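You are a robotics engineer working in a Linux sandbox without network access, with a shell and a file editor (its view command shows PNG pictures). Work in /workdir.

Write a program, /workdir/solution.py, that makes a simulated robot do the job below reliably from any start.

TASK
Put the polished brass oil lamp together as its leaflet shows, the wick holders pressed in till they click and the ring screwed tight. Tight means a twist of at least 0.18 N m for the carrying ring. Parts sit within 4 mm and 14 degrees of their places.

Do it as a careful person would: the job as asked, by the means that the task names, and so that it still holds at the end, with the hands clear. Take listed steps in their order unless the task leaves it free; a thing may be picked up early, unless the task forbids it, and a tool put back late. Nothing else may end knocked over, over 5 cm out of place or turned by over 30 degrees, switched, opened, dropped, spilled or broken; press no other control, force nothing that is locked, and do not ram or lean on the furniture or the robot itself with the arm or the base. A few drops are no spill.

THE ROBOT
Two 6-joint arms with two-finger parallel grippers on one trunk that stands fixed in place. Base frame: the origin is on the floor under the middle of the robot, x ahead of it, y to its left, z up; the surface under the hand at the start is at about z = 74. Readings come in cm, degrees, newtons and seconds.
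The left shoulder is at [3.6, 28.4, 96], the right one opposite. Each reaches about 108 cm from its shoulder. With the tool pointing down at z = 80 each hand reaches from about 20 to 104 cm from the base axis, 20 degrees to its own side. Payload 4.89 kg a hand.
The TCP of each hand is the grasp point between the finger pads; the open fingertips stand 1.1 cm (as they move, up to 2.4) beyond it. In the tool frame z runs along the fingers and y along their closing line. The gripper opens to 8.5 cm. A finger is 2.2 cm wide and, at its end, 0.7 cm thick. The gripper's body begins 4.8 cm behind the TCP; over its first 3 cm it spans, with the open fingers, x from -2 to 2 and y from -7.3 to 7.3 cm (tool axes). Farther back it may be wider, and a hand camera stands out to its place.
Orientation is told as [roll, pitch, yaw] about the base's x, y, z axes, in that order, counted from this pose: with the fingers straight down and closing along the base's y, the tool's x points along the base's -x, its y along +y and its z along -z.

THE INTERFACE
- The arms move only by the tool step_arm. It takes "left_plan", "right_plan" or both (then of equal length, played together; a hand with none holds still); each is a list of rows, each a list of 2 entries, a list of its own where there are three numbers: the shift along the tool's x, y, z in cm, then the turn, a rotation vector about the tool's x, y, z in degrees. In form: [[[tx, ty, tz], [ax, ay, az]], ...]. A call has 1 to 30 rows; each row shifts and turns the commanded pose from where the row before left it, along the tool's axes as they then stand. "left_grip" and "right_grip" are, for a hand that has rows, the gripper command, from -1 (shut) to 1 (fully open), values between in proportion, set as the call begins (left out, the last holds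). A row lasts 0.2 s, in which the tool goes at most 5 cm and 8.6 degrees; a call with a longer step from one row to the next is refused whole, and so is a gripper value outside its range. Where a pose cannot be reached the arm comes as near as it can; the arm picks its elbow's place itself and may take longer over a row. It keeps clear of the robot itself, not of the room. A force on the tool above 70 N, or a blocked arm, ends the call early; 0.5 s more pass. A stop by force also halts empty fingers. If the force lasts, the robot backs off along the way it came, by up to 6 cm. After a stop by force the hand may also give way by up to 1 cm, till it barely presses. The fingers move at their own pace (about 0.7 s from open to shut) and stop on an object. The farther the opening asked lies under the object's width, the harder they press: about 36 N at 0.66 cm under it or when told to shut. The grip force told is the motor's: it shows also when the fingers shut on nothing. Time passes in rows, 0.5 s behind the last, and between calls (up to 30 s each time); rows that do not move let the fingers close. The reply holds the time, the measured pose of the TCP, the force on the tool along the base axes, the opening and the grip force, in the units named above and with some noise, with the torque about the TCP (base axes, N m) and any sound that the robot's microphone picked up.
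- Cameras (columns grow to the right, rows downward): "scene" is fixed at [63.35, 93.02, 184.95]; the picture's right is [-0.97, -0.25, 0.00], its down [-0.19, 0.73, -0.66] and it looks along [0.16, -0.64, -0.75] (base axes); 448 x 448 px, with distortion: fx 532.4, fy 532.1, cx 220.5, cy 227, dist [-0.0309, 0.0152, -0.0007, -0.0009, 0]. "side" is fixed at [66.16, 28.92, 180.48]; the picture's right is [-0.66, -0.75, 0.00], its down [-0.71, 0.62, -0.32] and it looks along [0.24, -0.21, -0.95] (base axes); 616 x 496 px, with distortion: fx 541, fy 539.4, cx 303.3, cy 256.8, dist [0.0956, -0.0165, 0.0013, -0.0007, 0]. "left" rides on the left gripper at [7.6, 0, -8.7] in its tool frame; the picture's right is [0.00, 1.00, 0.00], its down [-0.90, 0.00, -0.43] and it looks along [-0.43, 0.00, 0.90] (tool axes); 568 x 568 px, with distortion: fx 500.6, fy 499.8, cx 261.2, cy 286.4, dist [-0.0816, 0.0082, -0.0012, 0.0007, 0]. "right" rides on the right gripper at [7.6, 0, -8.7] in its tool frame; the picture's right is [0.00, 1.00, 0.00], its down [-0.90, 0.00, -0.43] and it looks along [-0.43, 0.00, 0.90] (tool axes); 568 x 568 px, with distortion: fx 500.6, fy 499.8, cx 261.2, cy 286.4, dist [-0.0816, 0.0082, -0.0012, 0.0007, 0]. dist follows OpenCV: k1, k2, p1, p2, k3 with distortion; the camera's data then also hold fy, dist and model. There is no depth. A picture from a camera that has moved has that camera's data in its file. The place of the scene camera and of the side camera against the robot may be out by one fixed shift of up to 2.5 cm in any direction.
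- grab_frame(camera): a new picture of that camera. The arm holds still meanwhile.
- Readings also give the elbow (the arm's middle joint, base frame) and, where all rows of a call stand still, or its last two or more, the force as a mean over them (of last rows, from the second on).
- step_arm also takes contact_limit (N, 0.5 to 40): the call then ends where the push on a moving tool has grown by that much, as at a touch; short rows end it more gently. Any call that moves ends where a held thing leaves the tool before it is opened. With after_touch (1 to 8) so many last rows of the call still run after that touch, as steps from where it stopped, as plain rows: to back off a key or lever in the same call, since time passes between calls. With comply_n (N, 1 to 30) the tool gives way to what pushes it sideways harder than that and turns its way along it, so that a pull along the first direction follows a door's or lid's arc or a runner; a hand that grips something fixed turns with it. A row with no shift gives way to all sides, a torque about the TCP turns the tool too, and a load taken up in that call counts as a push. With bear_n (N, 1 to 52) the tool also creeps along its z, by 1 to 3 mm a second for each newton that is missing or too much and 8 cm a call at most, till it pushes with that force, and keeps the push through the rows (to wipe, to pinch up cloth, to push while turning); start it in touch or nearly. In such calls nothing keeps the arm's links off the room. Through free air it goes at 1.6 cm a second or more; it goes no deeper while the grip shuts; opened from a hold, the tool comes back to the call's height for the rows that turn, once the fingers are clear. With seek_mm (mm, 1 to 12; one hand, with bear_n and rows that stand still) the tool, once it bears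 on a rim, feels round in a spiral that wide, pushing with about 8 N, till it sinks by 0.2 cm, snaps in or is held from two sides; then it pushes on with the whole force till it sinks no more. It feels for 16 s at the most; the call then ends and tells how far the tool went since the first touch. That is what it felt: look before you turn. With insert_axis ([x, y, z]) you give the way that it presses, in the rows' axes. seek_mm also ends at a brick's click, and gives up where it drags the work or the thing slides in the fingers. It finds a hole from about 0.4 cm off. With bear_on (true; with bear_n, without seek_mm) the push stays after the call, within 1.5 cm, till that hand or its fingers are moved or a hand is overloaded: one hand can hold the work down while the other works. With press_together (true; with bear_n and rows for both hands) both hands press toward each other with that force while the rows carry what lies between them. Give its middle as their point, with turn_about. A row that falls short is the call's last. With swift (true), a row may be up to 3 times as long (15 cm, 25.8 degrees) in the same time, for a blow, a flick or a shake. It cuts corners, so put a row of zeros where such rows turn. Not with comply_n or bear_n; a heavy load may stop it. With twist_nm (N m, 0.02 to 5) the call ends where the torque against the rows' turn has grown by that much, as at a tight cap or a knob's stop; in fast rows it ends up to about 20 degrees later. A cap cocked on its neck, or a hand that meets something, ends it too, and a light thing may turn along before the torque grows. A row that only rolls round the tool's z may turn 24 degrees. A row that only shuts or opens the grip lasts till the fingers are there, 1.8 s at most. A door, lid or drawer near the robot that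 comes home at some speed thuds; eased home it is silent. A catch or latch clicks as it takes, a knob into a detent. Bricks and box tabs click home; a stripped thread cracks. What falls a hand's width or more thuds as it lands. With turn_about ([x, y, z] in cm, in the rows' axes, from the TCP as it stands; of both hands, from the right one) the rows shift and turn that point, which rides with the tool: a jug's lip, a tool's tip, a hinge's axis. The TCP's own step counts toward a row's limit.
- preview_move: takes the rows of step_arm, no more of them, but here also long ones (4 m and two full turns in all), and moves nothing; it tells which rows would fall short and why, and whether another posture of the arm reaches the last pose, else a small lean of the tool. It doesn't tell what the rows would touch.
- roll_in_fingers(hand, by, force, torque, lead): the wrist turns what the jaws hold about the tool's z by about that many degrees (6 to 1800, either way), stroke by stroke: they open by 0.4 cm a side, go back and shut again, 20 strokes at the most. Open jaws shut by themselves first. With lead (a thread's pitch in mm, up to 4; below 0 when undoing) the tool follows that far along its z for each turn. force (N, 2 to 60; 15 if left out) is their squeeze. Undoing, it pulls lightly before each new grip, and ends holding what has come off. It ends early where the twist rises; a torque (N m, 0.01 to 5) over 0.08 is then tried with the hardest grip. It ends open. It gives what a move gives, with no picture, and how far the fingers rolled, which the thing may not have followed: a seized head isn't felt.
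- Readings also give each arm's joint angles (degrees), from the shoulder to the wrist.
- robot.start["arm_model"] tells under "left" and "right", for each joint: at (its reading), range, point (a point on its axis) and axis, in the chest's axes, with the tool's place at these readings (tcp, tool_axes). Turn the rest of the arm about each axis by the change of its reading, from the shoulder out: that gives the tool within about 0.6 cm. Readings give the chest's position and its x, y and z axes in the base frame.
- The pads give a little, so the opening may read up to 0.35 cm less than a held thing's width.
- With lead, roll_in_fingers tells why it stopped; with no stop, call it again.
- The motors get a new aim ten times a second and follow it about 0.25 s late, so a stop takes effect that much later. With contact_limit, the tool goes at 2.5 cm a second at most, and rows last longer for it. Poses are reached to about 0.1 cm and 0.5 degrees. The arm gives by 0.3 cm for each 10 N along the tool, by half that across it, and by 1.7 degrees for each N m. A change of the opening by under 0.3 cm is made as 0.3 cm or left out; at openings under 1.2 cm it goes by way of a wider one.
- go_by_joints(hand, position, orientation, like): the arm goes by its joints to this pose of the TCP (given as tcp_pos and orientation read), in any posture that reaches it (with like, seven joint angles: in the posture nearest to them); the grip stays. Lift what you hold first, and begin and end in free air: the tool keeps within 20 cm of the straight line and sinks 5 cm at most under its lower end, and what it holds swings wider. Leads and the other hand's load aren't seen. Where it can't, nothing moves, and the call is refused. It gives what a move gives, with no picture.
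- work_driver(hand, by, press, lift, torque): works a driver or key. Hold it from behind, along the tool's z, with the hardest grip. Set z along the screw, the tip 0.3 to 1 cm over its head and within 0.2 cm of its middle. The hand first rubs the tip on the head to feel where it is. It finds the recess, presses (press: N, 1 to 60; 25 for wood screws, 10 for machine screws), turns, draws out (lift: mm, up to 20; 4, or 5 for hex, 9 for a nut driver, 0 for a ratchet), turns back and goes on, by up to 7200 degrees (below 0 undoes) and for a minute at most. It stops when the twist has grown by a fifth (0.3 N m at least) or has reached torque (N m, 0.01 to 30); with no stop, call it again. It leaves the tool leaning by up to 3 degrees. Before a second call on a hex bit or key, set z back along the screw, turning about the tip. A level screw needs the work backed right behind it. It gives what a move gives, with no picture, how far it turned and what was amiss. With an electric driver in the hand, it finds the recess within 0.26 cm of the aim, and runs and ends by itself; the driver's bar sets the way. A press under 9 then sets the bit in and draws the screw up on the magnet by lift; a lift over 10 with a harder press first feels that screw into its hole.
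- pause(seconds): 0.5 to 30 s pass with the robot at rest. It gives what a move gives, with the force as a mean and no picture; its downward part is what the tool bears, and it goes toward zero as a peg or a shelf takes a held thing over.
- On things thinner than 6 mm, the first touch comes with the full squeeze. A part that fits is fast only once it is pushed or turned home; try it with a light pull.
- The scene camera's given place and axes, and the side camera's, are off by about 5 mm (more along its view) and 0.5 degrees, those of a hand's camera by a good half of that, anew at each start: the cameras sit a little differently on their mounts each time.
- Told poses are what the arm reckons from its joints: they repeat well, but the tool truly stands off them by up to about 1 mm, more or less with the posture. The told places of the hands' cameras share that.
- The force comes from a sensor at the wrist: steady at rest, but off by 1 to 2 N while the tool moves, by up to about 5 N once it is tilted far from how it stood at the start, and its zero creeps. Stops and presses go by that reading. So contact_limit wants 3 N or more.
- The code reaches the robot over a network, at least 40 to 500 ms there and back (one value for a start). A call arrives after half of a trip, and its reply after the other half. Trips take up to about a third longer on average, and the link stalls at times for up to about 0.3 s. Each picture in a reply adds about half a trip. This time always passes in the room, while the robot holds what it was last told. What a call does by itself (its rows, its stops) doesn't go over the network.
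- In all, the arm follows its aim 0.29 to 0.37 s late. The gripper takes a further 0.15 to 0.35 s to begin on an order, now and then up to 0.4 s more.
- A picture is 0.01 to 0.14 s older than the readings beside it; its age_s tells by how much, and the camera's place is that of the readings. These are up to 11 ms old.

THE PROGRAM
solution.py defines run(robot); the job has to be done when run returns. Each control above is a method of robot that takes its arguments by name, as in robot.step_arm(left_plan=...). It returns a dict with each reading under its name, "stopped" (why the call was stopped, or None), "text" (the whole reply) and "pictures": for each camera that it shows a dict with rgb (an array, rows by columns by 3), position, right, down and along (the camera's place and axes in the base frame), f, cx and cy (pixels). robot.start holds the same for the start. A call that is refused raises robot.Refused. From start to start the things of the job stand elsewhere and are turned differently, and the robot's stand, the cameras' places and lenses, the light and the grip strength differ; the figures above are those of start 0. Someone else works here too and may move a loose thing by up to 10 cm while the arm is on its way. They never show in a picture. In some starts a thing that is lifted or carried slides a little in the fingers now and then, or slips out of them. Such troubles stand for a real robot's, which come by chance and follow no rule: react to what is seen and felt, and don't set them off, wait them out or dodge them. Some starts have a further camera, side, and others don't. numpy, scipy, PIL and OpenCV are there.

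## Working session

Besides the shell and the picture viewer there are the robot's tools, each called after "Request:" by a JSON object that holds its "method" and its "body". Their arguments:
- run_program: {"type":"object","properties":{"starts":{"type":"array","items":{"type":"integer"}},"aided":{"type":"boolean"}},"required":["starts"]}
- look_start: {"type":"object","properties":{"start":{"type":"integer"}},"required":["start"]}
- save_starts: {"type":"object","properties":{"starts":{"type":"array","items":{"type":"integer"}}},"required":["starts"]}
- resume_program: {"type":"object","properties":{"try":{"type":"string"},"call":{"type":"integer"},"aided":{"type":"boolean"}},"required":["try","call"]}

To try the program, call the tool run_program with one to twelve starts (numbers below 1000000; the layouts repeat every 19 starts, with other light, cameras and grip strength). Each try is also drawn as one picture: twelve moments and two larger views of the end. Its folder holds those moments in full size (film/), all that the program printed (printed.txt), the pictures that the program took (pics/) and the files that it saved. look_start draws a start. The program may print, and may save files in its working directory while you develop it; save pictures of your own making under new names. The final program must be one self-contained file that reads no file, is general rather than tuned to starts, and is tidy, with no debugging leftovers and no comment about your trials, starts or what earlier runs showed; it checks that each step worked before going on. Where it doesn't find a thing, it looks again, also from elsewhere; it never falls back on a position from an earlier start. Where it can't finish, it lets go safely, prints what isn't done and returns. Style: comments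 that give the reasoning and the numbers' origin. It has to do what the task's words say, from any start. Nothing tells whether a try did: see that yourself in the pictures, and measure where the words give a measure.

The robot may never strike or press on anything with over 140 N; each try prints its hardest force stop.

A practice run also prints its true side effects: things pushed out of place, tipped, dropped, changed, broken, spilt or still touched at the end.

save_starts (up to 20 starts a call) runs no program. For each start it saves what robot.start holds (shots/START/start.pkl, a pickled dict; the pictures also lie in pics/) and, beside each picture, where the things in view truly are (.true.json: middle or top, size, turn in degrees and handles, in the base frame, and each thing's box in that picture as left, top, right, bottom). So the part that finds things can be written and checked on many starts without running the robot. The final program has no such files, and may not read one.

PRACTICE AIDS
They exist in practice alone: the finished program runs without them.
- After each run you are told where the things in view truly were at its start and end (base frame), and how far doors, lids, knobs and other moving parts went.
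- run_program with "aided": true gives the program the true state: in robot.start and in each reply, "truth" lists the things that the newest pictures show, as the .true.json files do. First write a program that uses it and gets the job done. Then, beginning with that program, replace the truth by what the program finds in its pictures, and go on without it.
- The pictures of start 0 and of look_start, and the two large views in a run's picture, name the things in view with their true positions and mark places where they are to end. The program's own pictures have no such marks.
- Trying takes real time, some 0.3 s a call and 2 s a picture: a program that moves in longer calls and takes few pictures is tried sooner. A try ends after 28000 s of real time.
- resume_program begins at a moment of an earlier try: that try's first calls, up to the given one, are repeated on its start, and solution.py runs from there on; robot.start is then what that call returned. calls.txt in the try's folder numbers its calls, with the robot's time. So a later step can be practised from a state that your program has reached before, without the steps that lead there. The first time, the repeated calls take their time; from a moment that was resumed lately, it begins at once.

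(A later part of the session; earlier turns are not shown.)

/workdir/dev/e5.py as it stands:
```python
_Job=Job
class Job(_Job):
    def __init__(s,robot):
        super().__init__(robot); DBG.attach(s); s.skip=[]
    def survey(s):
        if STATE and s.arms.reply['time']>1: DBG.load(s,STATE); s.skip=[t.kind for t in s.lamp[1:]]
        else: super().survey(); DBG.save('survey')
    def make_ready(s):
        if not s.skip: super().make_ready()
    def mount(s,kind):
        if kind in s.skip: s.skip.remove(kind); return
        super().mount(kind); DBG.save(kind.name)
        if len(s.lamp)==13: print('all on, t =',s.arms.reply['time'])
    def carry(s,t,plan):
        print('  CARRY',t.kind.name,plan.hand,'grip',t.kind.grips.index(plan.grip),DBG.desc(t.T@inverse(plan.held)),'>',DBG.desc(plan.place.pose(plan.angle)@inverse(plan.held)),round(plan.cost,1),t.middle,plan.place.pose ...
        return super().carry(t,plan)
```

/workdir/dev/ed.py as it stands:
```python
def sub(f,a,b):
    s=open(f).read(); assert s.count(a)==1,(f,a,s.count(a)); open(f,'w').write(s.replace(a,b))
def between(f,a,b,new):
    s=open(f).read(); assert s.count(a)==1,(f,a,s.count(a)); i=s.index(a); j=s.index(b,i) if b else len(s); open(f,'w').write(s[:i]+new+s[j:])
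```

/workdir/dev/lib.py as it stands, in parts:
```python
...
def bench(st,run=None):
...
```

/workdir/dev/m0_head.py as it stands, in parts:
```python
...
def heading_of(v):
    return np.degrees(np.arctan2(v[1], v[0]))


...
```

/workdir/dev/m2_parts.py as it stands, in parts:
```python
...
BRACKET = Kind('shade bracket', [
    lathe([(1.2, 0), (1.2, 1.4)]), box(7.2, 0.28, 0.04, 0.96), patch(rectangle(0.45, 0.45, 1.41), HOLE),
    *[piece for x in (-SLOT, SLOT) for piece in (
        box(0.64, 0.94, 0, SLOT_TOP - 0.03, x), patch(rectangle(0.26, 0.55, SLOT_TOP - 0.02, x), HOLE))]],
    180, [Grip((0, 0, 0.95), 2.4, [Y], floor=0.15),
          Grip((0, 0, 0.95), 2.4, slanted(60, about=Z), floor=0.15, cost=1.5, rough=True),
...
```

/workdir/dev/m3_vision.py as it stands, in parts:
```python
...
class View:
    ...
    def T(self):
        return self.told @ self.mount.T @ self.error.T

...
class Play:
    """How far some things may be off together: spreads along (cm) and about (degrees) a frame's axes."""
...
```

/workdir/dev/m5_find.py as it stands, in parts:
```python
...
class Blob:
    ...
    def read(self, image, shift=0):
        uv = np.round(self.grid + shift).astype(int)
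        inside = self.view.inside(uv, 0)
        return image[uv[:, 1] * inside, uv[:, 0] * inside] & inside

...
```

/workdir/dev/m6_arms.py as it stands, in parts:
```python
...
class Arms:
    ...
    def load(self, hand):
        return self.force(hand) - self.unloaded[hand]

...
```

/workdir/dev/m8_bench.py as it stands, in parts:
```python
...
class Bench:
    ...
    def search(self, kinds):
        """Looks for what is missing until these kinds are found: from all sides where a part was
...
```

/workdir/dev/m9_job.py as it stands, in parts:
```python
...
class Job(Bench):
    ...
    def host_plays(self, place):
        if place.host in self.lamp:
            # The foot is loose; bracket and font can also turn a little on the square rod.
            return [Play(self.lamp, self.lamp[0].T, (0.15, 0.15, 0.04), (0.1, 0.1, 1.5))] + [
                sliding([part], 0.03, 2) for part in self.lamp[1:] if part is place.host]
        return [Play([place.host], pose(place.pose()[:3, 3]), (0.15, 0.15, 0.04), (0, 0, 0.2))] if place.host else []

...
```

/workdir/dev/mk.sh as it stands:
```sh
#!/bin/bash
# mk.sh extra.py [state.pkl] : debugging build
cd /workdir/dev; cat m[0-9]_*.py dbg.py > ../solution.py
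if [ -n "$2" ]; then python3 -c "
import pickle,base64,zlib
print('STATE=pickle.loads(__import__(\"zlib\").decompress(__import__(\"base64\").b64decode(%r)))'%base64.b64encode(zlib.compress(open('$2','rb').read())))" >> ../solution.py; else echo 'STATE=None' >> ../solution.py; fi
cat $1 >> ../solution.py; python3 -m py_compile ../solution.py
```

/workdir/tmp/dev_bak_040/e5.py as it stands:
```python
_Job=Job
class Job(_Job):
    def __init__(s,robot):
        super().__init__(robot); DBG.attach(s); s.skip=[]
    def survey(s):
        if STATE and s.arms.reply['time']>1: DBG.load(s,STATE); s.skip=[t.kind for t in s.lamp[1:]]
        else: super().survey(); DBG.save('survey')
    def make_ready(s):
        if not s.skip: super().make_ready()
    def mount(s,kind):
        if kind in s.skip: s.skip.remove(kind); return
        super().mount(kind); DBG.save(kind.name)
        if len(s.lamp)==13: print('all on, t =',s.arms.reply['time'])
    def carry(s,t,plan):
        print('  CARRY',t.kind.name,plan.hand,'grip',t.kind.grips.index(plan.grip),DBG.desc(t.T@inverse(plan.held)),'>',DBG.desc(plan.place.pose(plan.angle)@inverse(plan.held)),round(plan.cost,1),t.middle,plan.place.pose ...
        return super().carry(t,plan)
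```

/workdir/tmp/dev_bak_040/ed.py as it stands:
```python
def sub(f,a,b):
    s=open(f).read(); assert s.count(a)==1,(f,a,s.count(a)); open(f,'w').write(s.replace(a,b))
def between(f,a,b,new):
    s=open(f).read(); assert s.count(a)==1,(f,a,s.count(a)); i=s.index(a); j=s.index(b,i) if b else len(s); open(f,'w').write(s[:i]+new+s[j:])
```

View /workdir/runs/041_start215/film.png

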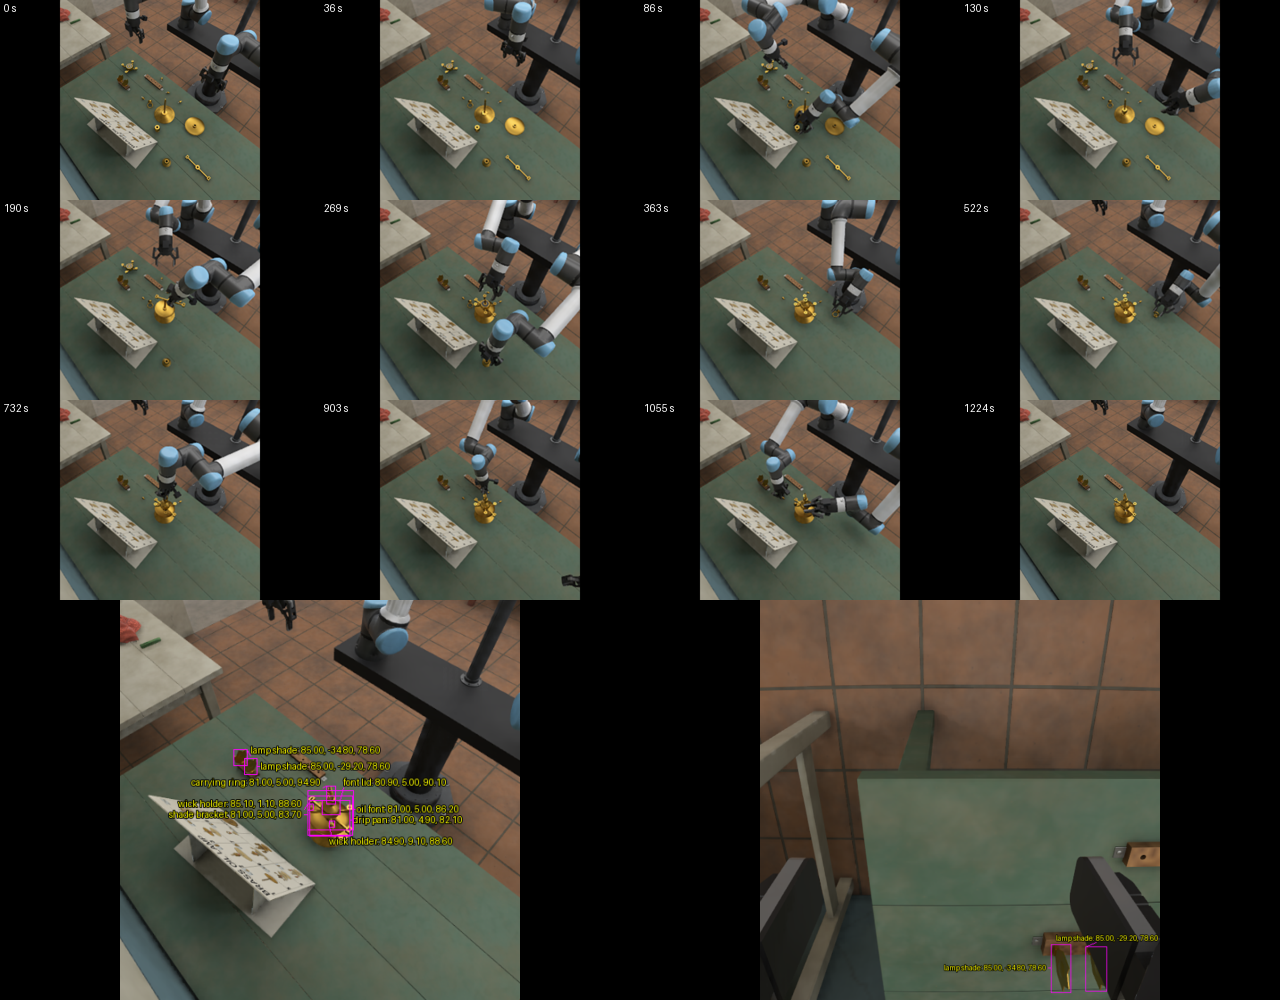

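```bash
cd /workdir/dev; cat > t_drop.py <<'E'
import re,glob,numpy as np
for f in sorted(glob.glob('/workdir/runs/0[2-4]*_start*/log.txt')):
    run=f.split('/')[-2]; L=open(f).read().splitlines(); kind=None
    for i,line in enumerate(L):
        m=re.search(r'CARRY (.*?) (left|right) grip (\d)',line)
        if m: kind,grip=m[1],m[3]
        if 'the held thing left the tool' in line and line[0].isdigit() and kind:
            m=re.match(r'(\d+) [\d.]+ ([LR]) (\d+) .*?\[([-\d.]+), ([-\d.]+), ([-\d.]+)\] h(-?\d+) l(-?\d+).*?row (\d+)',line)
            prev=[l for l in L[:i] if re.match(r'\d+ [\d.]+ '+m[2],l)][-1]
            p=re.search(r'\[([-\d.]+), ([-\d.]+), ([-\d.]+)\] h(-?\d+) l(-?\d+)',prev)
            end=None
            for l in L[i:i+120]:
                e=re.search(r'UNKNOWN '+kind+r' \[(.*?)\] t(\d+) y(\S+)',l) or re.search(r'OFF '+kind+r' .*? true \[(.*?)\] t(\d+) y(\S+)',l)
                if e: end=e; break
            at=np.array([float(m[k]) for k in (4,5,6)])
            d=np.array([float(x) for x in end[1].split(',')])-at if end else None
            print(run,kind[:8],grip,f'row {m[9]}/{m[3]} from',[float(p[k]) for k in (1,2,3)],'at',at.tolist(),f'h{m[7]} l{m[8]}','->',None if d is None else d.round(0).tolist(),end and 't'+end[2])
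E
python3 t_drop.py > /tmp/drop.txt; wc -l /tmp/drop.txt; grep wick /tmp/drop.txt | cut -c1-170; grep -v wick /tmp/drop.txt | cut -c1-170 | sort -k2,3 | head -70
```

```text
52 /tmp/drop.txt
020_start120 wick hol 0 row 5/23 from [62.88, -16.05, 81.75] at [62.86, -16.08, 94.44] h32 l-12 -> [-3.0, 6.0, -20.0] t90
020_start121 wick hol 0 row 5/30 from [67.09, 5.32, 81.89] at [67.18, 5.33, 95.02] h126 l-12 -> [-4.0, 5.0, -20.0] t90
021_start134 wick hol 0 row 5/5 from [91.13, -18.93, 76.73] at [91.11, -18.94, 81.76] h153 l-8 -> [-0.0, -0.0, -7.0] t90
024_start16 wick hol 0 row 5/5 from [60.27, -19.84, 76.74] at [60.28, -19.84, 81.78] h87 l-12 -> [-0.0, 0.0, -7.0] t90
024_start16 wick hol 0 row 5/5 from [85.11, -6.88, 76.71] at [85.1, -6.9, 81.69] h28 l-8 -> [1.0, 0.0, -7.0] t90
025_start143 wick hol 0 row 4/30 from [77.78, -10.39, 108.74] at [82.03, -7.9, 108.5] h15 l3 -> [22.0, 1.0, -34.0] t90
025_start149 wick hol 0 row 6/30 from [60.28, -19.89, 81.88] at [60.29, -19.96, 97.29] h86 l-12 -> [0.0, 3.0, -22.0] t90
025_start149 wick hol 0 row 5/5 from [73.05, -25.8, 76.74] at [73.07, -25.84, 80.86] h175 l-12 -> [0.0, -0.0, -6.0] t90
026_start140 wick hol 0 row 12/30 from [81.37, -9.01, 81.73] at [81.38, -9.04, 98.83] h120 l-8 -> [1.0, -2.0, -24.0] t90
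027_start157 wick hol 0 row 9/30 from [61.09, -7.02, 81.72] at [61.12, -7.04, 94.58] h136 l-8 -> [-45.0, 16.0, -89.0] t90
037_start189 wick hol 0 row 5/5 from [79.86, 0.45, 90.96] at [79.95, 0.63, 91.11] h14 l78 -> [-4.0, -12.0, -16.0] t90
040_start198 wick hol 0 row 6/25 from [76.44, -38.42, 81.64] at [79.82, -34.61, 89.42] h141 l-11 -> [-7.0, -1.0, -15.0] t90
040_start206 wick hol 0 row 5/5 from [60.16, -19.97, 76.78] at [60.13, -19.98, 80.83] h86 l-13 -> [-0.0, -0.0, -6.0] t90
041_start207 wick hol 0 row 6/6 from [60.63, -23.08, 81.71] at [71.61, -18.67, 81.67] h-128 l-12 -> [-4.0, -2.0, -5.0] t90
041_start213 wick hol 0 row 5/5 from [60.88, -12.21, 76.66] at [60.84, -12.11, 81.69] h-158 l-8 -> [1.0, 0.0, -7.0] t90
041_start215 wick hol 0 row 5/5 from [62.72, -16.19, 81.69] at [70.92, -16.15, 81.73] h32 l-12 -> [-165.0, -69.0, -81.0] t90
021_start132 baluster 0 row 5/5 from [76.32, 21.76, 77.1] at [76.37, 21.78, 82.1] h-2 l40 -> [0.0, -6.0, -6.0] t98
041_start209 baluster 0 row 4/10 from [75.62, 13.55, 82.03] at [75.64, 13.53, 91.32] h45 l40 -> [7.0, 2.0, -16.0] t84
020_start121 carrying 0 row 5/5 from [67.88, 26.03, 78.55] at [67.87, 26.03, 83.56] h36 l0 -> [0.0, 0.0, -7.0] t0
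021_start136 carrying 0 row 3/3 from [69.53, -20.73, 78.92] at [69.8, -21.17, 77.59] h-30 l-58 -> [-9.0, 3.0, -3.0] t103
021_start136 carrying 0 row 9/9 from [69.87, -21.05, 80.75] at [69.67, -20.81, 78.38] h-30 l-64 -> [-8.0, -2.0, -3.0] t103
040_start196 carrying 0 row 5/25 from [82.47, -6.96, 81.5] at [80.22, -9.68, 91.9] h51 l44 -> [-5.0, -5.0, -17.0] t103
040_start200 carrying 0 row 5/5 from [68.79, 13.37, 76.5] at [68.84, 13.38, 81.52] h60 l-48 -> [0.0, 1.0, -7.0] t103
040_start206 carrying 0 row 5/5 from [65.4, 18.03, 76.43] at [65.39, 18.03, 80.94] h24 l-48 -> [-1.0, -0.0, -6.0] t103
041_start215 carrying 0 row 5/5 from [67.84, 19.99, 78.56] at [67.83, 20.0, 83.53] h6 l0 -> [3.0, -4.0, -9.0] t103
041_start216 carrying 0 row 6/30 from [65.93, -30.85, 81.4] at [65.92, -30.84, 96.31] h-83 l-48 -> [7.0, 16.0, -21.0] t103
025_start143 carrying 1 row 5/5 from [67.65, -4.1, 76.74] at [67.58, -4.07, 81.7] h83 l0 -> [-0.0, 1.0, -7.0] t103
036_start170 drip pan 0 row 6/13 from [89.85, 23.88, 82.26] at [89.85, 23.86, 98.62] h-1 l32 -> [1.0, 0.0, -24.0] t0
041_start219 drip pan 0 row 4/12 from [88.26, 31.57, 82.22] at [88.25, 31.65, 93.43] h-3 l32 -> [1.0, 0.0, -19.0] t0
021_start124 font lid 0 row 5/5 from [73.96, 40.29, 78.18] at [73.94, 40.31, 82.75] h15 l0 -> [-0.0, -0.0, -7.0] t0
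021_start137 font lid 0 row 4/15 from [81.84, 59.61, 83.12] at [84.53, 49.44, 87.06] h20 l0 -> [1.0, 5.0, -11.0] t0
025_start138 font lid 0 row 5/5 from [64.11, 18.45, 78.23] at [64.05, 18.43, 83.23] h-11 l0 -> [0.0, -0.0, -7.0] t0
025_start140 font lid 0 row 5/5 from [69.46, 38.73, 78.21] at [69.39, 38.72, 83.21] h14 l0 -> [-0.0, 0.0, -7.0] t0
025_start140 font lid 0 row 9/13 from [69.51, 39.03, 83.09] at [82.15, 21.92, 95.72] h-4 l-9 -> [-10.0, -9.0, -20.0] t111
026_start140 font lid 0 row 5/5 from [69.44, 38.73, 78.21] at [69.38, 38.71, 83.16] h14 l-0 -> [-0.0, -0.0, -7.0] t0
026_start140 font lid 0 row 9/13 from [69.56, 38.47, 83.16] at [82.11, 21.47, 95.78] h-3 l-9 -> [-10.0, -10.0, -20.0] t111
028_start169 lamp sha 0 row 5/5 from [84.71, -29.18, 82.79] at [84.65, -29.24, 87.77] h-0 l12 -> [20.0, 2.0, -11.0] t64
033_start157 lamp sha 1 row 9/30 from [75.59, 9.81, 104.07] at [73.78, 15.3, 103.98] h-40 l-14 -> [-3.0, -7.0, -30.0] t93
037_start183 lamp sha 0 row 5/5 from [84.66, -29.19, 82.85] at [84.65, -29.2, 87.83] h0 l16 -> [0.0, 0.0, -9.0] t0
020_start127 oil font 0 row 5/5 from [65.42, 13.92, 76.78] at [65.37, 13.93, 81.62] h-24 l32 -> [0.0, -0.0, -6.0] t0
037_start185 oil font 0 row 5/12 from [90.43, -15.73, 82.36] at [90.35, -15.74, 92.62] h-30 l28 -> [-6.0, -6.0, -17.0] t180
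041_start216 oil font 0 row 5/5 from [86.09, -10.13, 76.93] at [86.15, -10.11, 81.9] h-10 l32 -> [1.0, 3.0, -6.0] t0
020_start116 shade br 0 row 7/19 from [82.48, 49.09, 81.78] at [80.56, 48.99, 98.78] h-25 l-28 -> [0.0, -0.0, -24.0] t0
020_start120 shade br 0 row 10/30 from [91.52, 40.07, 81.72] at [91.16, 37.09, 99.17] h74 l23 -> [2.0, 3.0, -24.0] t0
021_start132 shade br 0 row 10/19 from [87.69, 38.59, 81.65] at [89.89, 27.86, 94.24] h-33 l36 -> [0.0, 3.0, -20.0] t0
021_start132 shade br 0 row 19/30 from [84.19, 45.28, 81.89] at [86.51, 28.87, 102.25] h0 l-4 -> [2.0, 9.0, -28.0] t0
021_start132 shade br 0 row 5/5 from [87.77, 37.61, 76.78] at [87.73, 37.63, 81.53] h-7 l36 -> [1.0, 1.0, -7.0] t0
021_start134 shade br 0 row 13/25 from [76.97, 31.94, 81.87] at [80.42, 22.69, 97.96] h-21 l25 -> [-1.0, 1.0, -23.0] t0
025_start145 shade br 0 row 9/30 from [75.42, 32.54, 81.83] at [75.91, 30.81, 99.19] h-72 l-24 -> [-2.0, 2.0, -24.0] t0
028_start157 shade br 0 row 5/5 from [72.13, 40.41, 76.79] at [72.08, 40.4, 81.77] h-1 l-28 -> [-1.0, -0.0, -7.0] t0
037_start185 shade br 0 row 3/24 from [89.83, 38.78, 81.64] at [89.85, 38.74, 88.97] h12 l40 -> [1.0, 0.0, -14.0] t0
041_start214 shade br 0 row 5/5 from [70.64, 40.34, 76.86] at [70.65, 40.33, 81.08] h-1 l28 -> [1.0, -0.0, -6.0] t0
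```

```bash
cd /workdir/dev; python3 - <<'E'
from lib import *
for run,n in (('041_start215',341),):
    st=pickle.load(open(f'/workdir/runs/{run}/state_{n}.pkl','rb')); b=bench(st,run)
    for t in b.things:
        if t not in b.lamp: print(t.kind.name,t.middle,round(heading_of(t.T[:3,0])))
E
awk '{ if ($1 ~ /^[0-9]+$/) n=$1; if (n>=345 && n<=356) print }' /workdir/runs/041_start215/log.txt | cut -c1-260
```

```text
wooden block [ 67.94 -19.16  74.79] 90
shade rack [ 84.99 -32.17  74.86] 0
lamp shade [ 85.   -34.97  78.67] 0
lamp shade [ 84.98 -29.37  78.67] 0
wick holder [67.36 -5.17 74.77] 37
wick holder [66.98  5.84 74.77] 73
wick holder [ 61.76 -16.79  74.77] 122
wick holder [ 82.77 -13.95  74.77] 0
345 762.8 R 4 {'contact_limit': 6} [62.88, -16.21, 77.54] h32 l-12 F [1.3, -0.2, -0.1] [0.05, 0.19, -0.02] 3.69  
346 764.5 R 5 {'contact_limit': 5} [62.77, -16.16, 76.67] h32 l-12 F [1.0, -0.4, -0.1] [0.05, 0.18, -0.04] 3.69  
#   down None [-0.06 -0.   -0.07]
347 766.0 R 1 {'grip': -1.0} [62.78, -16.16, 76.68] h32 l-12 F [1.1, -0.55, -0.19] [0.06, 0.22, -0.05] 1.48  
348 766.9 R 1  [62.78, -16.16, 76.68] h32 l-12 F [1.1, -0.59, -0.14] [0.04, 0.25, -0.04] 1.48  
349 768.6 R 5  [62.72, -16.19, 81.69] h32 l-12 F [0.9, -0.3, -1.5] [0.04, 0.17, -0.04] 1.48  
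350 picture right HELD wick holder [-0.1  -0.07 -0.02] tilt +0
#   held 1.48 [-0.08  0.05  0.11] [0.76 0.34 0.  ] (0.7373737373737373, 99)
351 770.3 R 5  [70.92, -16.15, 81.73] h32 l-12 F [0.9, -0.5, 0.0] [0.08, 0.14, -0.05] 0.0 stopped in row 5 (right hand): the held thing left the tool; the commanded pose is now the measured one 
# wick holder: stopped in row 5 (right hand): the held thing left the tool; the commanded pose is now the measured one
352 771.3 R 1 {'grip': -1.0} [70.93, -16.12, 81.71] h32 l-12 F [1.16, -0.42, -0.14] [0.06, 0.22, -0.05] 0.0  
353 772.2 R 1  [70.93, -16.12, 81.71] h32 l-12 F [1.14, -0.47, -0.19] [0.09, 0.19, -0.05] 0.0  ['heard: thud, thud, thud, thud']
354 773.1 R 1 {'grip': -1.0} [70.93, -16.12, 81.71] h32 l-12 F [1.15, -0.48, -0.21] [0.1, 0.2, -0.06] 0.0  ['heard: thud, thud, thud']
355 774.0 R 1  [70.93, -16.12, 81.71] h32 l-12 F [1.19, -0.42, -0.16] [0.07, 0.17, -0.05] 0.0  
356 775.3 R 1 {'grip': -0.65} [70.93, -16.12, 81.71] h32 l-12 F [1.15, -0.47, -0.2] [0.07, 0.18, -0.05] 1.48  
```

```bash
cd /workdir/dev; cat t_yaw.py; python3 t_yaw.py '041_*'; grep -n "def find_turn" -A22 m*.py | cut -c1-170
```

```text
from lib import *
import sys
for run in sorted(r.split('/')[-1] for r in glob.glob('/workdir/runs/'+sys.argv[1])):
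    L=looks(run); row=[]; last={}; seen=set()
    for l in L:
        tr=l['truth']; tr=(tr['things'] if isinstance(tr,dict) else tr) or []
        for q in tr: last[q['name']]=q
        if not l['things'] or not l['lamp']: continue
        n=len(l['lamp'])
        if n not in seen and n in (1,2,3,4,5,7,13):
            seen.add(n); T=l['things'][l['lamp'][0]][1]
            row.append('%d:%5.1f/%s'%(n,wrap(heading_of(T[:3,0]),90),'%d'%wrap(last['lamp foot']['yaw'],90) if 'lamp foot' in last else '?'))
    print(run,*row,' end',[int(wrap(last[k]['yaw'],90)) for k in ('lamp foot','shade bracket','oil font') if k in last])
041_start207 1:  0.2/0 2:  1.6/0 3:  2.0/0 4:  2.0/0 5:  2.3/0 7:  2.2/0 13:  2.6/0  end [0, 2, 2]
041_start208 1: -0.8/0 2:  1.1/0 3:  1.3/0 4:  1.3/0 5:  1.4/0 7:  0.4/0 13:  1.6/0  end [0, 1, 0]
041_start209 1: -0.8/0  end [-2, -32, 39]
041_start210 1: -0.8/0 2:  1.3/0 3:  2.2/0 4:  2.2/0 5:  2.3/0 7:  2.1/0 13:  3.8/1  end [1, 3, 3]
041_start212 1: -0.5/0 2:  1.5/0 3:  2.2/0 4:  1.9/0 5:  2.0/0 7:  1.9/0 13:  1.8/0  end [0, 2, 2]
041_start213 1:  1.8/0 2:  2.4/0 3:  2.5/0 4:  2.6/0 5:  2.2/0 7:  2.0/0 13:  1.7/0  end [0, 2, 1]
041_start214 1: -0.1/0 2:  1.9/0 3:  2.7/0 4:  2.8/0 5:  2.7/0 7:  2.8/0 13:  2.1/0  end [0, 2, 2]
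041_start215 1:  0.7/0 2:  1.9/0 3:  2.0/0 4:  1.9/0 5:  2.2/0 7:  2.0/0  end [0, 2, 2]
041_start216 1: -0.1/0 2:  1.6/0 3:  2.0/0 4:  1.5/0 5:  1.1/0 7:  0.8/0 13:  1.2/0  end [0, 1, 1]
041_start217 1: -0.4/0 2:  1.5/0 3:  2.1/0 4:  2.3/0 5:  2.4/0 7:  2.3/0 13:  2.6/0  end [0, 2, 2]
041_start218 1:  0.9/0 2:  2.0/0 3:  2.7/0 4:  2.8/0 5:  2.7/0 7:  2.0/0 13:  2.6/0  end [0, 2, 2]
041_start219 1:  2.6/0 2:  2.8/0 3:  3.3/0 4:  3.4/0 5:  3.4/0 7:  5.8/0 13:  3.4/0  end [0, 3, 6]
m3_vision.py:222:def find_turn(views, thing, others, headings):
m3_vision.py-223-    """Gives an upright thing that of these headings at which its outline lies closest to the pictures' edges."""
m3_vision.py-224-    def misfit(heading):
m3_vision.py-225-        thing.T = pose(thing.T[:3, 3], turn(Z, heading))
m3_vision.py-226-        misses = [vec(2)]
m3_vision.py-227-        for stage in filter(None, (view.stage(thing, others) for view in views)):
m3_vision.py-228-            own, _, uv, found = match_edges(stage, 3)
m3_vision.py-229-            misses.append(np.where(found, np.minimum(norm(stage.view.project(apply(thing.T, own)) - uv), 2), 2))
m3_vision.py-230-        return np.concatenate(misses).mean()
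m3_vision.py-231-
m3_vision.py-232-    thing.T = pose(thing.T[:3, 3], turn(Z, min(headings, key=misfit)))
m3_vision.py-233-
m3_vision.py-234-
m3_vision.py-235-class Play:
m3_vision.py-236-    """How far some things may be off together: spreads along (cm) and about (degrees) a frame's axes."""
m3_vision.py-237-
m3_vision.py-238-    def __init__(self, things, frame, shift, swing):
m3_vision.py-239-        # The frame is squared up, or its rounding errors would multiply from fit to fit.
m3_vision.py-240-        self.things, self.frame, self.used = things, pose(frame[:3, 3], turn(rotvec(frame[:3, :3]))), np.zeros(6)
m3_vision.py-241-        self.spread = np.r_[np.broadcast_to(shift, 3), np.radians(np.broadcast_to(swing, 3))]
m3_vision.py-242-
m3_vision.py-243-    def slopes(self, frame, points, gradient):
m3_vision.py-244-        gradient = gradient @ frame[:3, :3]
```

```bash
cd /workdir/dev; python3 - <<'E'
from ed import *
sub('m9_job.py','''            # The foot is loose; bracket and font can also turn a little on the square rod.
            return [Play(self.lamp, self.lamp[0].T, (0.15, 0.15, 0.04), (0.1, 0.1, 1.5))] + [
''','''            # The foot is loose, but one or two pictures tell its turn only once the bracket is on.
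            # Bracket and font can also turn a little on the square rod.
            swing = 1.5 if any(part.kind is BRACKET for part in self.lamp) else 0.3
            return [Play(self.lamp, self.lamp[0].T, (0.15, 0.15, 0.04), (0.1, 0.1, swing))] + [
''')
E
./mk.sh e5.py
```

```text
(no output)
```

Request:
{"method": "run_program", "body": {"starts": [209,220,221,222,223,224,225,226,227,229,230,231], "aided": true}}

```text
start 209: the program ran to its end; ended at 1332 s after 548 calls; force stops 0; side effects: none; picture: runs/043_start209/film.png
truly, at the start (base frame, cm): baluster middle [75.8, 8.1, 76.3], turned -89.0 degrees; drip pan middle [87.3, 26.9, 74.9], turned 92.0 degrees; shade bracket middle [88.2, 45.2, 74.7], turned 58.0 degrees; oil font middle [92.2, -17.6, 75.8], turned -51.0 degrees; font lid middle [77.5, 40.2, 76.1], turned 122.0 degrees; lamp shade middle [90.0, -29.2, 78.6], turned -90.0 degrees; lamp shade middle [90.0, -34.8, 78.6], turned -90.0 degrees; wick holder middle [75.7, 19.2, 74.7], turned 57.0 degrees; wick holder middle [79.1, -34.2, 74.7], turned 119.0 degrees; wick holder middle [74.7, 1.5, 74.7], turned -101.0 degrees; wick holder middle [87.9, -6.0, 74.7], turned 154.0 degrees; carrying ring middle [78.0, -24.2, 74.9], turned 113.0 degrees; lamp foot middle [86.0, 5.0, 83.5], turned -90.0 degrees
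truly, at the end (base frame, cm): baluster middle [86.1, 4.9, 78.9], turned -90.0 degrees; drip pan middle [86.0, 4.9, 82.1], turned 76.0 degrees; shade bracket middle [86.0, 5.0, 83.7], turned -91.0 degrees; oil font middle [86.0, 4.9, 86.2], turned -91.0 degrees; font lid middle [86.1, 5.0, 90.1], turned 89.0 degrees; lamp shade middle [86.1, 12.5, 87.4], turned -91.0 degrees; lamp shade middle [85.9, -2.6, 87.4], turned -91.0 degrees; wick holder middle [90.1, 8.8, 88.6], turned 132.0 degrees; wick holder middle [89.9, 0.9, 88.6], turned -140.0 degrees; wick holder middle [82.1, 9.0, 88.6], turned 160.0 degrees; wick holder middle [82.0, 1.0, 88.5], turned -159.0 degrees; carrying ring middle [86.0, 5.0, 94.9], turned 51.0 degrees
208 carrying ring: stopped in row 4 (left hand): the held thing left the tool; the commanded pose is now the measured one
541 all on, t = 1309.5

start 220: the program ran to its end; ended at 1109 s after 481 calls; force stops 0; side effects: none; picture: runs/043_start220/film.png
truly, at the start (base frame, cm): baluster middle [72.8, 15.0, 76.3], turned 10.0 degrees; drip pan middle [93.2, 22.4, 74.9], turned 54.0 degrees; shade bracket middle [98.0, 45.6, 74.7], turned -166.0 degrees; oil font middle [86.2, -16.6, 75.8], turned 104.0 degrees; font lid middle [73.6, 29.0, 76.1], turned -77.0 degrees; lamp shade middle [90.0, -29.2, 78.6], turned -90.0 degrees; lamp shade middle [90.0, -34.8, 78.6], turned -90.0 degrees; wick holder middle [72.7, -7.6, 74.7], turned 158.0 degrees; wick holder middle [100.1, 0.2, 74.7], turned -60.0 degrees; wick holder middle [66.1, -26.3, 74.7], turned -105.0 degrees; wick holder middle [65.6, -18.6, 74.7], turned 68.0 degrees; carrying ring middle [73.6, 0.1, 74.9], turned -52.0 degrees; lamp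 foot middle [86.0, 5.0, 83.5], turned -90.0 degrees
truly, at the end (base frame, cm): baluster middle [86.0, 4.9, 78.9], turned 11.0 degrees; drip pan middle [86.0, 4.9, 82.1], turned 41.0 degrees; shade bracket middle [85.9, 4.9, 83.7], turned 89.0 degrees; oil font middle [85.9, 4.9, 86.2], turned 89.0 degrees; font lid middle [85.9, 4.9, 90.1], turned -94.0 degrees; lamp shade middle [86.1, 12.5, 87.4], turned -91.0 degrees; lamp shade middle [85.9, -2.7, 87.4], turned -91.0 degrees; wick holder middle [81.9, 1.0, 88.5], turned -138.0 degrees; wick holder middle [90.0, 8.9, 88.6], turned 124.0 degrees; wick holder middle [82.0, 9.0, 88.6], turned -152.0 degrees; wick holder middle [89.9, 0.9, 88.6], turned -138.0 degrees; carrying ring middle [86.0, 5.0, 94.9], turned 58.0 degrees
474 all on, t = 1089.1

start 221: the program ran to its end; ended at 1220 s after 494 calls; force stops 0; side effects: none; picture: runs/043_start221/film.png
truly, at the start (base frame, cm): baluster middle [65.9, 7.8, 76.3], turned -89.0 degrees; drip pan middle [92.5, 27.6, 74.9], turned -126.0 degrees; shade bracket middle [75.3, 33.2, 74.7], turned 96.0 degrees; oil font middle [77.2, -20.5, 75.8], turned -79.0 degrees; font lid middle [69.0, 19.6, 76.1], turned -100.0 degrees; lamp shade middle [85.0, -29.2, 78.6], turned -90.0 degrees; lamp shade middle [85.0, -34.8, 78.6], turned -90.0 degrees; wick holder middle [86.2, -13.8, 74.7], turned 50.0 degrees; wick holder middle [59.0, 1.3, 74.7], turned -43.0 degrees; wick holder middle [77.0, -36.4, 74.7], turned 109.0 degrees; wick holder middle [71.3, 10.2, 74.7], turned 77.0 degrees; carrying ring middle [81.8, -7.2, 74.9], turned 1.0 degrees; lamp foot middle [81.0, 5.0, 83.5], turned -90.0 degrees
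truly, at the end (base frame, cm): baluster middle [81.1, 5.0, 78.9], turned -104.0 degrees; drip pan middle [81.0, 5.0, 82.1], turned -138.0 degrees; shade bracket middle [81.0, 5.0, 83.7], turned 93.0 degrees; oil font middle [81.0, 5.0, 86.2], turned -88.0 degrees; font lid middle [81.0, 5.0, 90.1], turned -98.0 degrees; lamp shade middle [80.6, 12.5, 87.4], turned -87.0 degrees; lamp shade middle [81.4, -2.6, 87.4], turned -87.0 degrees; wick holder middle [77.2, 0.8, 88.5], turned -128.0 degrees; wick holder middle [85.2, 1.1, 88.6], turned -134.0 degrees; wick holder middle [76.8, 8.8, 88.5], turned -149.0 degrees; wick holder middle [84.8, 9.1, 88.6], turned 146.0 degrees; carrying ring middle [81.0, 5.0, 94.9], turned 53.0 degrees
41 baluster: it is not where it was
487 all on, t = 1198.5

start 222: the program ran to its end; ended at 1092 s after 502 calls; force stops 0; side effects: none; picture: runs/043_start222/film.png
truly, at the start (base frame, cm): baluster middle [70.4, 58.4, 76.3], turned -118.0 degrees; drip pan middle [80.2, 36.3, 74.9], turned -8.0 degrees; shade bracket middle [101.2, 54.9, 74.7], turned -52.0 degrees; oil font middle [65.8, 13.7, 75.8], turned -23.0 degrees; font lid middle [67.9, 50.0, 76.1], turned 0.0 degrees; lamp shade middle [85.0, -19.2, 78.6], turned -90.0 degrees; lamp shade middle [85.0, -24.8, 78.6], turned -90.0 degrees; wick holder middle [86.1, -5.5, 74.7], turned -159.0 degrees; wick holder middle [72.5, -17.0, 74.7], turned -60.0 degrees; wick holder middle [89.0, -12.7, 74.7], turned -175.0 degrees; wick holder middle [76.0, -1.0, 74.7], turned 133.0 degrees; carrying ring middle [78.9, -7.7, 74.9], turned -64.0 degrees; lamp foot middle [81.0, 15.0, 83.5], turned -90.0 degrees
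truly, at the end (base frame, cm): baluster middle [81.1, 15.0, 78.9], turned -161.0 degrees; drip pan middle [81.1, 15.0, 82.1], turned -17.0 degrees; shade bracket middle [81.0, 15.0, 83.7], turned -86.0 degrees; oil font middle [81.0, 15.1, 86.2], turned 4.0 degrees; font lid middle [81.0, 15.0, 90.1], turned -38.0 degrees; lamp shade middle [80.6, 22.6, 87.4], turned -85.0 degrees; lamp shade middle [81.6, 7.4, 87.4], turned -85.0 degrees; wick holder middle [84.8, 19.3, 88.6], turned 148.0 degrees; wick holder middle [77.3, 10.8, 88.5], turned -161.0 degrees; wick holder middle [76.8, 18.8, 88.5], turned 148.0 degrees; wick holder middle [85.3, 11.3, 88.6], turned -132.0 degrees; carrying ring middle [81.0, 15.0, 94.9], turned -124.0 degrees
350 wick holder: it is not where it was
495 all on, t = 1068.7

start 223: the program ran to its end; ended at 1212 s after 538 calls; force stops 0; side effects: none; picture: runs/043_start223/film.png
truly, at the start (base frame, cm): baluster middle [68.1, 36.8, 76.3], turned -157.0 degrees; drip pan middle [95.2, 23.7, 74.9], turned -155.0 degrees; shade bracket middle [110.1, 38.8, 74.7], turned -168.0 degrees; oil font middle [91.0, -16.0, 75.8], turned 150.0 degrees; font lid middle [76.1, 35.5, 76.1], turned 119.0 degrees; lamp shade middle [90.0, -29.2, 78.6], turned -90.0 degrees; lamp shade middle [90.0, -34.8, 78.6], turned -90.0 degrees; wick holder middle [75.2, -2.6, 74.7], turned -77.0 degrees; wick holder middle [96.0, -28.1, 74.7], turned -140.0 degrees; wick holder middle [79.2, -19.5, 74.7], turned 176.0 degrees; wick holder middle [108.9, -35.3, 74.7], turned -146.0 degrees; carrying ring middle [71.3, 5.8, 74.9], turned 52.0 degrees
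truly, at the end (base frame, cm): baluster middle [85.6, 4.8, 78.9], turned -174.0 degrees; drip pan middle [85.6, 4.8, 82.1], turned -171.0 degrees; shade bracket middle [85.6, 4.7, 83.7], turned 90.0 degrees; oil font middle [85.5, 4.8, 86.2], turned 180.0 degrees; font lid middle [85.5, 4.8, 90.1], turned 105.0 degrees; lamp shade middle [85.6, 12.3, 87.4], turned -90.0 degrees; lamp shade middle [85.6, -2.8, 87.4], turned -90.0 degrees; wick holder middle [89.6, 8.8, 88.6], turned 134.0 degrees; wick holder middle [81.6, 8.8, 88.6], turned 157.0 degrees; wick holder middle [89.5, 0.8, 88.6], turned -122.0 degrees; wick holder middle [81.5, 0.8, 88.5], turned 152.0 degrees; carrying ring middle [85.6, 4.8, 94.9], turned 52.0 degrees
531 all on, t = 1193.2

start 224: the program ran to its end; ended at 1126 s after 544 calls; force stops 0; side effects: none; picture: runs/043_start224/film.png
truly, at the start (base frame, cm): baluster middle [63.1, 36.7, 76.3], turned 129.0 degrees; drip pan middle [83.9, 36.0, 74.9], turned 165.0 degrees; shade bracket middle [70.7, 39.3, 74.7], turned -78.0 degrees; oil font middle [64.3, 11.5, 75.8], turned 18.0 degrees; font lid middle [78.2, 63.1, 76.1], turned -42.0 degrees; lamp shade middle [85.0, -14.2, 78.6], turned -90.0 degrees; lamp shade middle [85.0, -19.8, 78.6], turned -90.0 degrees; wick holder middle [70.0, 26.4, 74.7], turned 155.0 degrees; wick holder middle [84.6, 7.4, 74.7], turned 147.0 degrees; wick holder middle [78.7, -16.5, 74.7], turned -80.0 degrees; wick holder middle [95.1, -5.2, 74.7], turned 18.0 degrees; carrying ring middle [60.3, -8.2, 74.9], turned 28.0 degrees; lamp foot middle [81.0, 20.0, 83.5], turned -90.0 degrees
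truly, at the end (base frame, cm): baluster middle [81.0, 20.0, 78.9], turned 114.0 degrees; drip pan middle [80.9, 19.9, 82.1], turned 164.0 degrees; shade bracket middle [80.9, 19.9, 83.7], turned -89.0 degrees; oil font middle [81.0, 19.9, 86.2], turned 0.0 degrees; font lid middle [80.9, 19.9, 90.1], turned -86.0 degrees; lamp shade middle [80.9, 27.5, 87.4], turned -89.0 degrees; lamp shade middle [81.0, 12.4, 87.4], turned -89.0 degrees; wick holder middle [85.0, 15.9, 88.5], turned -143.0 degrees; wick holder middle [85.0, 23.9, 88.6], turned 125.0 degrees; wick holder middle [77.0, 15.9, 88.5], turned -143.0 degrees; wick holder middle [77.0, 23.9, 88.5], turned -174.0 degrees; carrying ring middle [81.0, 20.0, 94.9], turned 50.0 degrees
537 all on, t = 1110.7

start 225: the program ran to its end; ended at 1023 s after 484 calls; force stops 0; side effects: none; picture: runs/043_start225/film.png
truly, at the start (base frame, cm): baluster middle [95.5, 35.8, 76.3], turned -87.0 degrees; drip pan middle [82.4, 30.2, 74.9], turned 12.0 degrees; shade bracket middle [64.4, 36.7, 74.7], turned 76.0 degrees; oil font middle [92.5, -11.0, 75.8], turned -1.0 degrees; font lid middle [72.4, 43.5, 76.1], turned -64.0 degrees; lamp shade middle [85.0, -24.2, 78.6], turned -90.0 degrees; lamp shade middle [85.0, -29.8, 78.6], turned -90.0 degrees; wick holder middle [84.1, -7.5, 74.7], turned 28.0 degrees; wick holder middle [60.2, -21.1, 74.7], turned 86.0 degrees; wick holder middle [74.3, -26.0, 74.7], turned 175.0 degrees; wick holder middle [72.7, 0.0, 74.7], turned 172.0 degrees; carrying ring middle [64.1, 17.4, 74.9], turned 113.0 degrees
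truly, at the end (base frame, cm): baluster middle [81.0, 9.9, 78.9], turned -114.0 degrees; drip pan middle [81.0, 10.0, 82.1], turned -2.0 degrees; shade bracket middle [81.0, 10.0, 83.7], turned 91.0 degrees; oil font middle [81.0, 10.0, 86.2], turned 1.0 degrees; font lid middle [81.0, 10.0, 90.1], turned -93.0 degrees; lamp shade middle [81.2, 2.4, 87.4], turned -89.0 degrees; lamp shade middle [80.9, 17.6, 87.4], turned -89.0 degrees; wick holder middle [77.1, 5.9, 88.6], turned -179.0 degrees; wick holder middle [85.1, 6.1, 88.6], turned -135.0 degrees; wick holder middle [77.0, 13.9, 88.5], turned 166.0 degrees; wick holder middle [85.0, 14.1, 88.5], turned 137.0 degrees; carrying ring middle [81.0, 10.0, 94.9], turned 48.0 degrees
94 shade bracket: the fingers missed it
477 all on, t = 1004.9

start 226: the program ran to its end; ended at 1079 s after 505 calls; force stops 0; side effects: none; picture: runs/043_start226/film.png
truly, at the start (base frame, cm): baluster middle [64.2, 20.1, 76.3], turned 56.0 degrees; drip pan middle [84.5, 44.3, 74.9], turned 88.0 degrees; shade bracket middle [72.7, 39.6, 74.7], turned -102.0 degrees; oil font middle [77.2, -10.0, 75.8], turned -141.0 degrees; font lid middle [66.8, 9.8, 76.1], turned -173.0 degrees; lamp shade middle [85.0, -29.2, 78.6], turned -90.0 degrees; lamp shade middle [85.0, -34.8, 78.6], turned -90.0 degrees; wick holder middle [74.2, 16.4, 74.7], turned 132.0 degrees; wick holder middle [84.0, -40.6, 74.7], turned 0.0 degrees; wick holder middle [62.9, -1.1, 74.7], turned -78.0 degrees; wick holder middle [61.3, -22.0, 74.7], turned -127.0 degrees; carrying ring middle [72.6, -22.4, 74.9], turned -33.0 degrees; lamp foot middle [81.0, 5.0, 83.5], turned -90.0 degrees
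truly, at the end (base frame, cm): baluster middle [81.1, 5.0, 78.9], turned 57.0 degrees; drip pan middle [81.0, 5.1, 82.1], turned 74.0 degrees; shade bracket middle [81.0, 5.1, 83.7], turned -89.0 degrees; oil font middle [81.0, 5.0, 86.2], turned -179.0 degrees; font lid middle [81.0, 5.0, 90.1], turned -170.0 degrees; lamp shade middle [80.8, 12.6, 87.4], turned -89.0 degrees; lamp shade middle [81.1, -2.6, 87.4], turned -89.0 degrees; wick holder middle [77.1, 0.9, 88.6], turned -178.0 degrees; wick holder middle [76.9, 8.9, 88.5], turned -140.0 degrees; wick holder middle [85.1, 1.1, 88.6], turned -133.0 degrees; wick holder middle [84.9, 9.1, 88.6], turned 136.0 degrees; carrying ring middle [81.0, 5.1, 94.9], turned 55.0 degrees
498 all on, t = 1060.3

start 227: the program ran to its end; ended at 1076 s after 510 calls; force stops 0; side effects: none; picture: runs/043_start227/film.png
truly, at the start (base frame, cm): baluster middle [77.2, 21.7, 76.3], turned 152.0 degrees; drip pan middle [90.5, 23.8, 74.9], turned -56.0 degrees; shade bracket middle [83.8, 45.9, 74.7], turned -67.0 degrees; oil font middle [95.2, -14.8, 75.8], turned 67.0 degrees; font lid middle [69.0, 30.8, 76.1], turned -67.0 degrees; lamp shade middle [90.0, -29.2, 78.6], turned -90.0 degrees; lamp shade middle [90.0, -34.8, 78.6], turned -90.0 degrees; wick holder middle [76.1, -0.2, 74.7], turned 38.0 degrees; wick holder middle [68.6, 8.8, 74.7], turned -64.0 degrees; wick holder middle [64.9, -17.7, 74.7], turned 104.0 degrees; wick holder middle [84.1, -31.7, 74.7], turned 156.0 degrees; carrying ring middle [82.2, -23.9, 74.9], turned -77.0 degrees; lamp foot middle [86.0, 5.0, 83.5], turned -90.0 degrees
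truly, at the end (base frame, cm): baluster middle [85.8, 5.0, 78.9], turned 132.0 degrees; drip pan middle [85.8, 4.9, 82.1], turned -73.0 degrees; shade bracket middle [85.9, 5.0, 83.7], turned 89.0 degrees; oil font middle [85.9, 4.9, 86.2], turned 89.0 degrees; font lid middle [85.9, 5.0, 90.1], turned -86.0 degrees; lamp shade middle [86.0, 12.6, 87.4], turned -91.0 degrees; lamp shade middle [85.8, -2.6, 87.4], turned -91.0 degrees; wick holder middle [81.8, 1.0, 88.5], turned -175.0 degrees; wick holder middle [90.0, 8.9, 88.6], turned 129.0 degrees; wick holder middle [89.8, 0.9, 88.6], turned -137.0 degrees; wick holder middle [82.0, 9.0, 88.6], turned -152.0 degrees; carrying ring middle [85.9, 5.0, 94.9], turned 52.0 degrees
73 drip pan: stopped in row 5 (left hand): the held thing left the tool; the commanded pose is now the measured one
503 all on, t = 1056.9

start 229: the program ran to its end; ended at 1068 s after 485 calls; force stops 0; side effects: none; picture: runs/043_start229/film.png
truly, at the start (base frame, cm): baluster middle [73.5, 24.7, 76.3], turned -8.0 degrees; drip pan middle [89.0, 21.4, 74.9], turned 1.0 degrees; shade bracket middle [85.4, 36.3, 74.7], turned -161.0 degrees; oil font middle [65.3, -0.4, 75.8], turned 92.0 degrees; font lid middle [65.0, 23.9, 76.1], turned -167.0 degrees; lamp shade middle [85.0, -29.2, 78.6], turned -90.0 degrees; lamp shade middle [85.0, -34.8, 78.6], turned -90.0 degrees; wick holder middle [80.1, -5.0, 74.7], turned 43.0 degrees; wick holder middle [62.0, -22.2, 74.7], turned 87.0 degrees; wick holder middle [73.7, -7.0, 74.7], turned -65.0 degrees; wick holder middle [92.2, -19.5, 74.7], turned 153.0 degrees; carrying ring middle [82.5, -11.8, 74.9], turned -108.0 degrees; lamp foot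 middle [81.0, 5.0, 83.5], turned -90.0 degrees
truly, at the end (base frame, cm): baluster middle [81.1, 5.0, 78.9], turned -22.0 degrees; drip pan middle [81.0, 5.1, 82.1], turned -13.0 degrees; shade bracket middle [81.0, 5.0, 83.7], turned 91.0 degrees; oil font middle [81.0, 5.0, 86.2], turned 91.0 degrees; font lid middle [81.0, 5.0, 90.1], turned -179.0 degrees; lamp shade middle [80.9, 12.6, 87.4], turned -89.0 degrees; lamp shade middle [81.1, -2.6, 87.4], turned -89.0 degrees; wick holder middle [76.9, 9.0, 88.5], turned -158.0 degrees; wick holder middle [85.1, 1.1, 88.6], turned -135.0 degrees; wick holder middle [84.9, 9.1, 88.6], turned 136.0 degrees; wick holder middle [77.1, 1.0, 88.5], turned -134.0 degrees; carrying ring middle [81.0, 4.9, 94.9], turned -128.0 degrees
478 all on, t = 1047.5

start 230: the program ran to its end; ended at 1079 s after 497 calls; force stops 0; side effects: none; picture: runs/043_start230/film.png
truly, at the start (base frame, cm): baluster middle [63.4, 15.0, 76.3], turned -5.0 degrees; drip pan middle [77.7, 32.7, 74.9], turned 90.0 degrees; shade bracket middle [81.9, 49.3, 74.7], turned -25.0 degrees; oil font middle [87.2, -0.5, 75.8], turned -91.0 degrees; font lid middle [67.8, 47.5, 76.1], turned -121.0 degrees; lamp shade middle [85.0, -19.2, 78.6], turned -90.0 degrees; lamp shade middle [85.0, -24.8, 78.6], turned -90.0 degrees; wick holder middle [95.9, 10.4, 74.7], turned 146.0 degrees; wick holder middle [68.9, 11.1, 74.7], turned 70.0 degrees; wick holder middle [67.9, 20.9, 74.7], turned 6.0 degrees; wick holder middle [82.4, -12.7, 74.7], turned 90.0 degrees; carrying ring middle [74.1, 0.1, 74.9], turned -68.0 degrees; lamp foot middle [81.0, 15.0, 83.5], turned -90.0 degrees
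truly, at the end (base frame, cm): baluster middle [81.1, 14.9, 78.9], turned 9.0 degrees; drip pan middle [81.1, 15.0, 82.1], turned 75.0 degrees; shade bracket middle [81.1, 14.9, 83.7], turned -90.0 degrees; oil font middle [81.1, 14.9, 86.2], turned 179.0 degrees; font lid middle [81.1, 14.9, 90.1], turned -153.0 degrees; lamp shade middle [81.2, 22.5, 87.4], turned -90.0 degrees; lamp shade middle [81.0, 7.3, 87.4], turned -90.0 degrees; wick holder middle [77.1, 19.0, 88.6], turned -171.0 degrees; wick holder middle [77.1, 11.0, 88.5], turned -130.0 degrees; wick holder middle [85.1, 18.9, 88.6], turned 134.0 degrees; wick holder middle [85.1, 10.9, 88.6], turned -136.0 degrees; carrying ring middle [81.1, 15.0, 94.9], turned 51.0 degrees
490 all on, t = 1064.8

start 231: the program ran to its end; ended at 1219 s after 508 calls; force stops 0; side effects: none; picture: runs/043_start231/film.png
truly, at the start (base frame, cm): baluster middle [74.9, 33.6, 76.3], turned 36.0 degrees; drip pan middle [92.0, 32.2, 74.9], turned -119.0 degrees; shade bracket middle [62.2, 42.3, 74.7], turned -103.0 degrees; oil font middle [90.4, -13.7, 75.8], turned 15.0 degrees; font lid middle [68.8, 11.0, 76.1], turned 116.0 degrees; lamp shade middle [85.0, -24.2, 78.6], turned -90.0 degrees; lamp shade middle [85.0, -29.8, 78.6], turned -90.0 degrees; wick holder middle [81.0, -15.2, 74.7], turned -15.0 degrees; wick holder middle [75.0, -7.4, 74.7], turned 98.0 degrees; wick holder middle [64.5, -25.0, 74.7], turned 88.0 degrees; wick holder middle [71.6, -4.3, 74.7], turned 91.0 degrees; carrying ring middle [61.0, 21.2, 74.9], turned 68.0 degrees; lamp foot middle [81.0, 10.0, 83.5], turned -90.0 degrees
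truly, at the end (base frame, cm): baluster middle [81.1, 10.0, 78.9], turned 21.0 degrees; drip pan middle [81.0, 10.0, 82.1], turned -137.0 degrees; shade bracket middle [81.0, 10.1, 83.7], turned -90.0 degrees; oil font middle [81.1, 10.0, 86.2], turned 0.0 degrees; font lid middle [81.1, 10.0, 90.1], turned 115.0 degrees; lamp shade middle [81.0, 2.5, 87.4], turned -90.0 degrees; lamp shade middle [81.0, 17.6, 87.4], turned -90.0 degrees; wick holder middle [85.0, 6.0, 88.6], turned -137.0 degrees; wick holder middle [77.1, 14.0, 88.5], turned 179.0 degrees; wick holder middle [77.0, 6.0, 88.5], turned -119.0 degrees; wick holder middle [85.1, 14.0, 88.6], turned 134.0 degrees; carrying ring middle [81.0, 10.1, 94.9], turned 44.0 degrees
191 carrying ring: stopped in row 5 (left hand): the held thing left the tool; the commanded pose is now the measured one
501 all on, t = 1198.6
```

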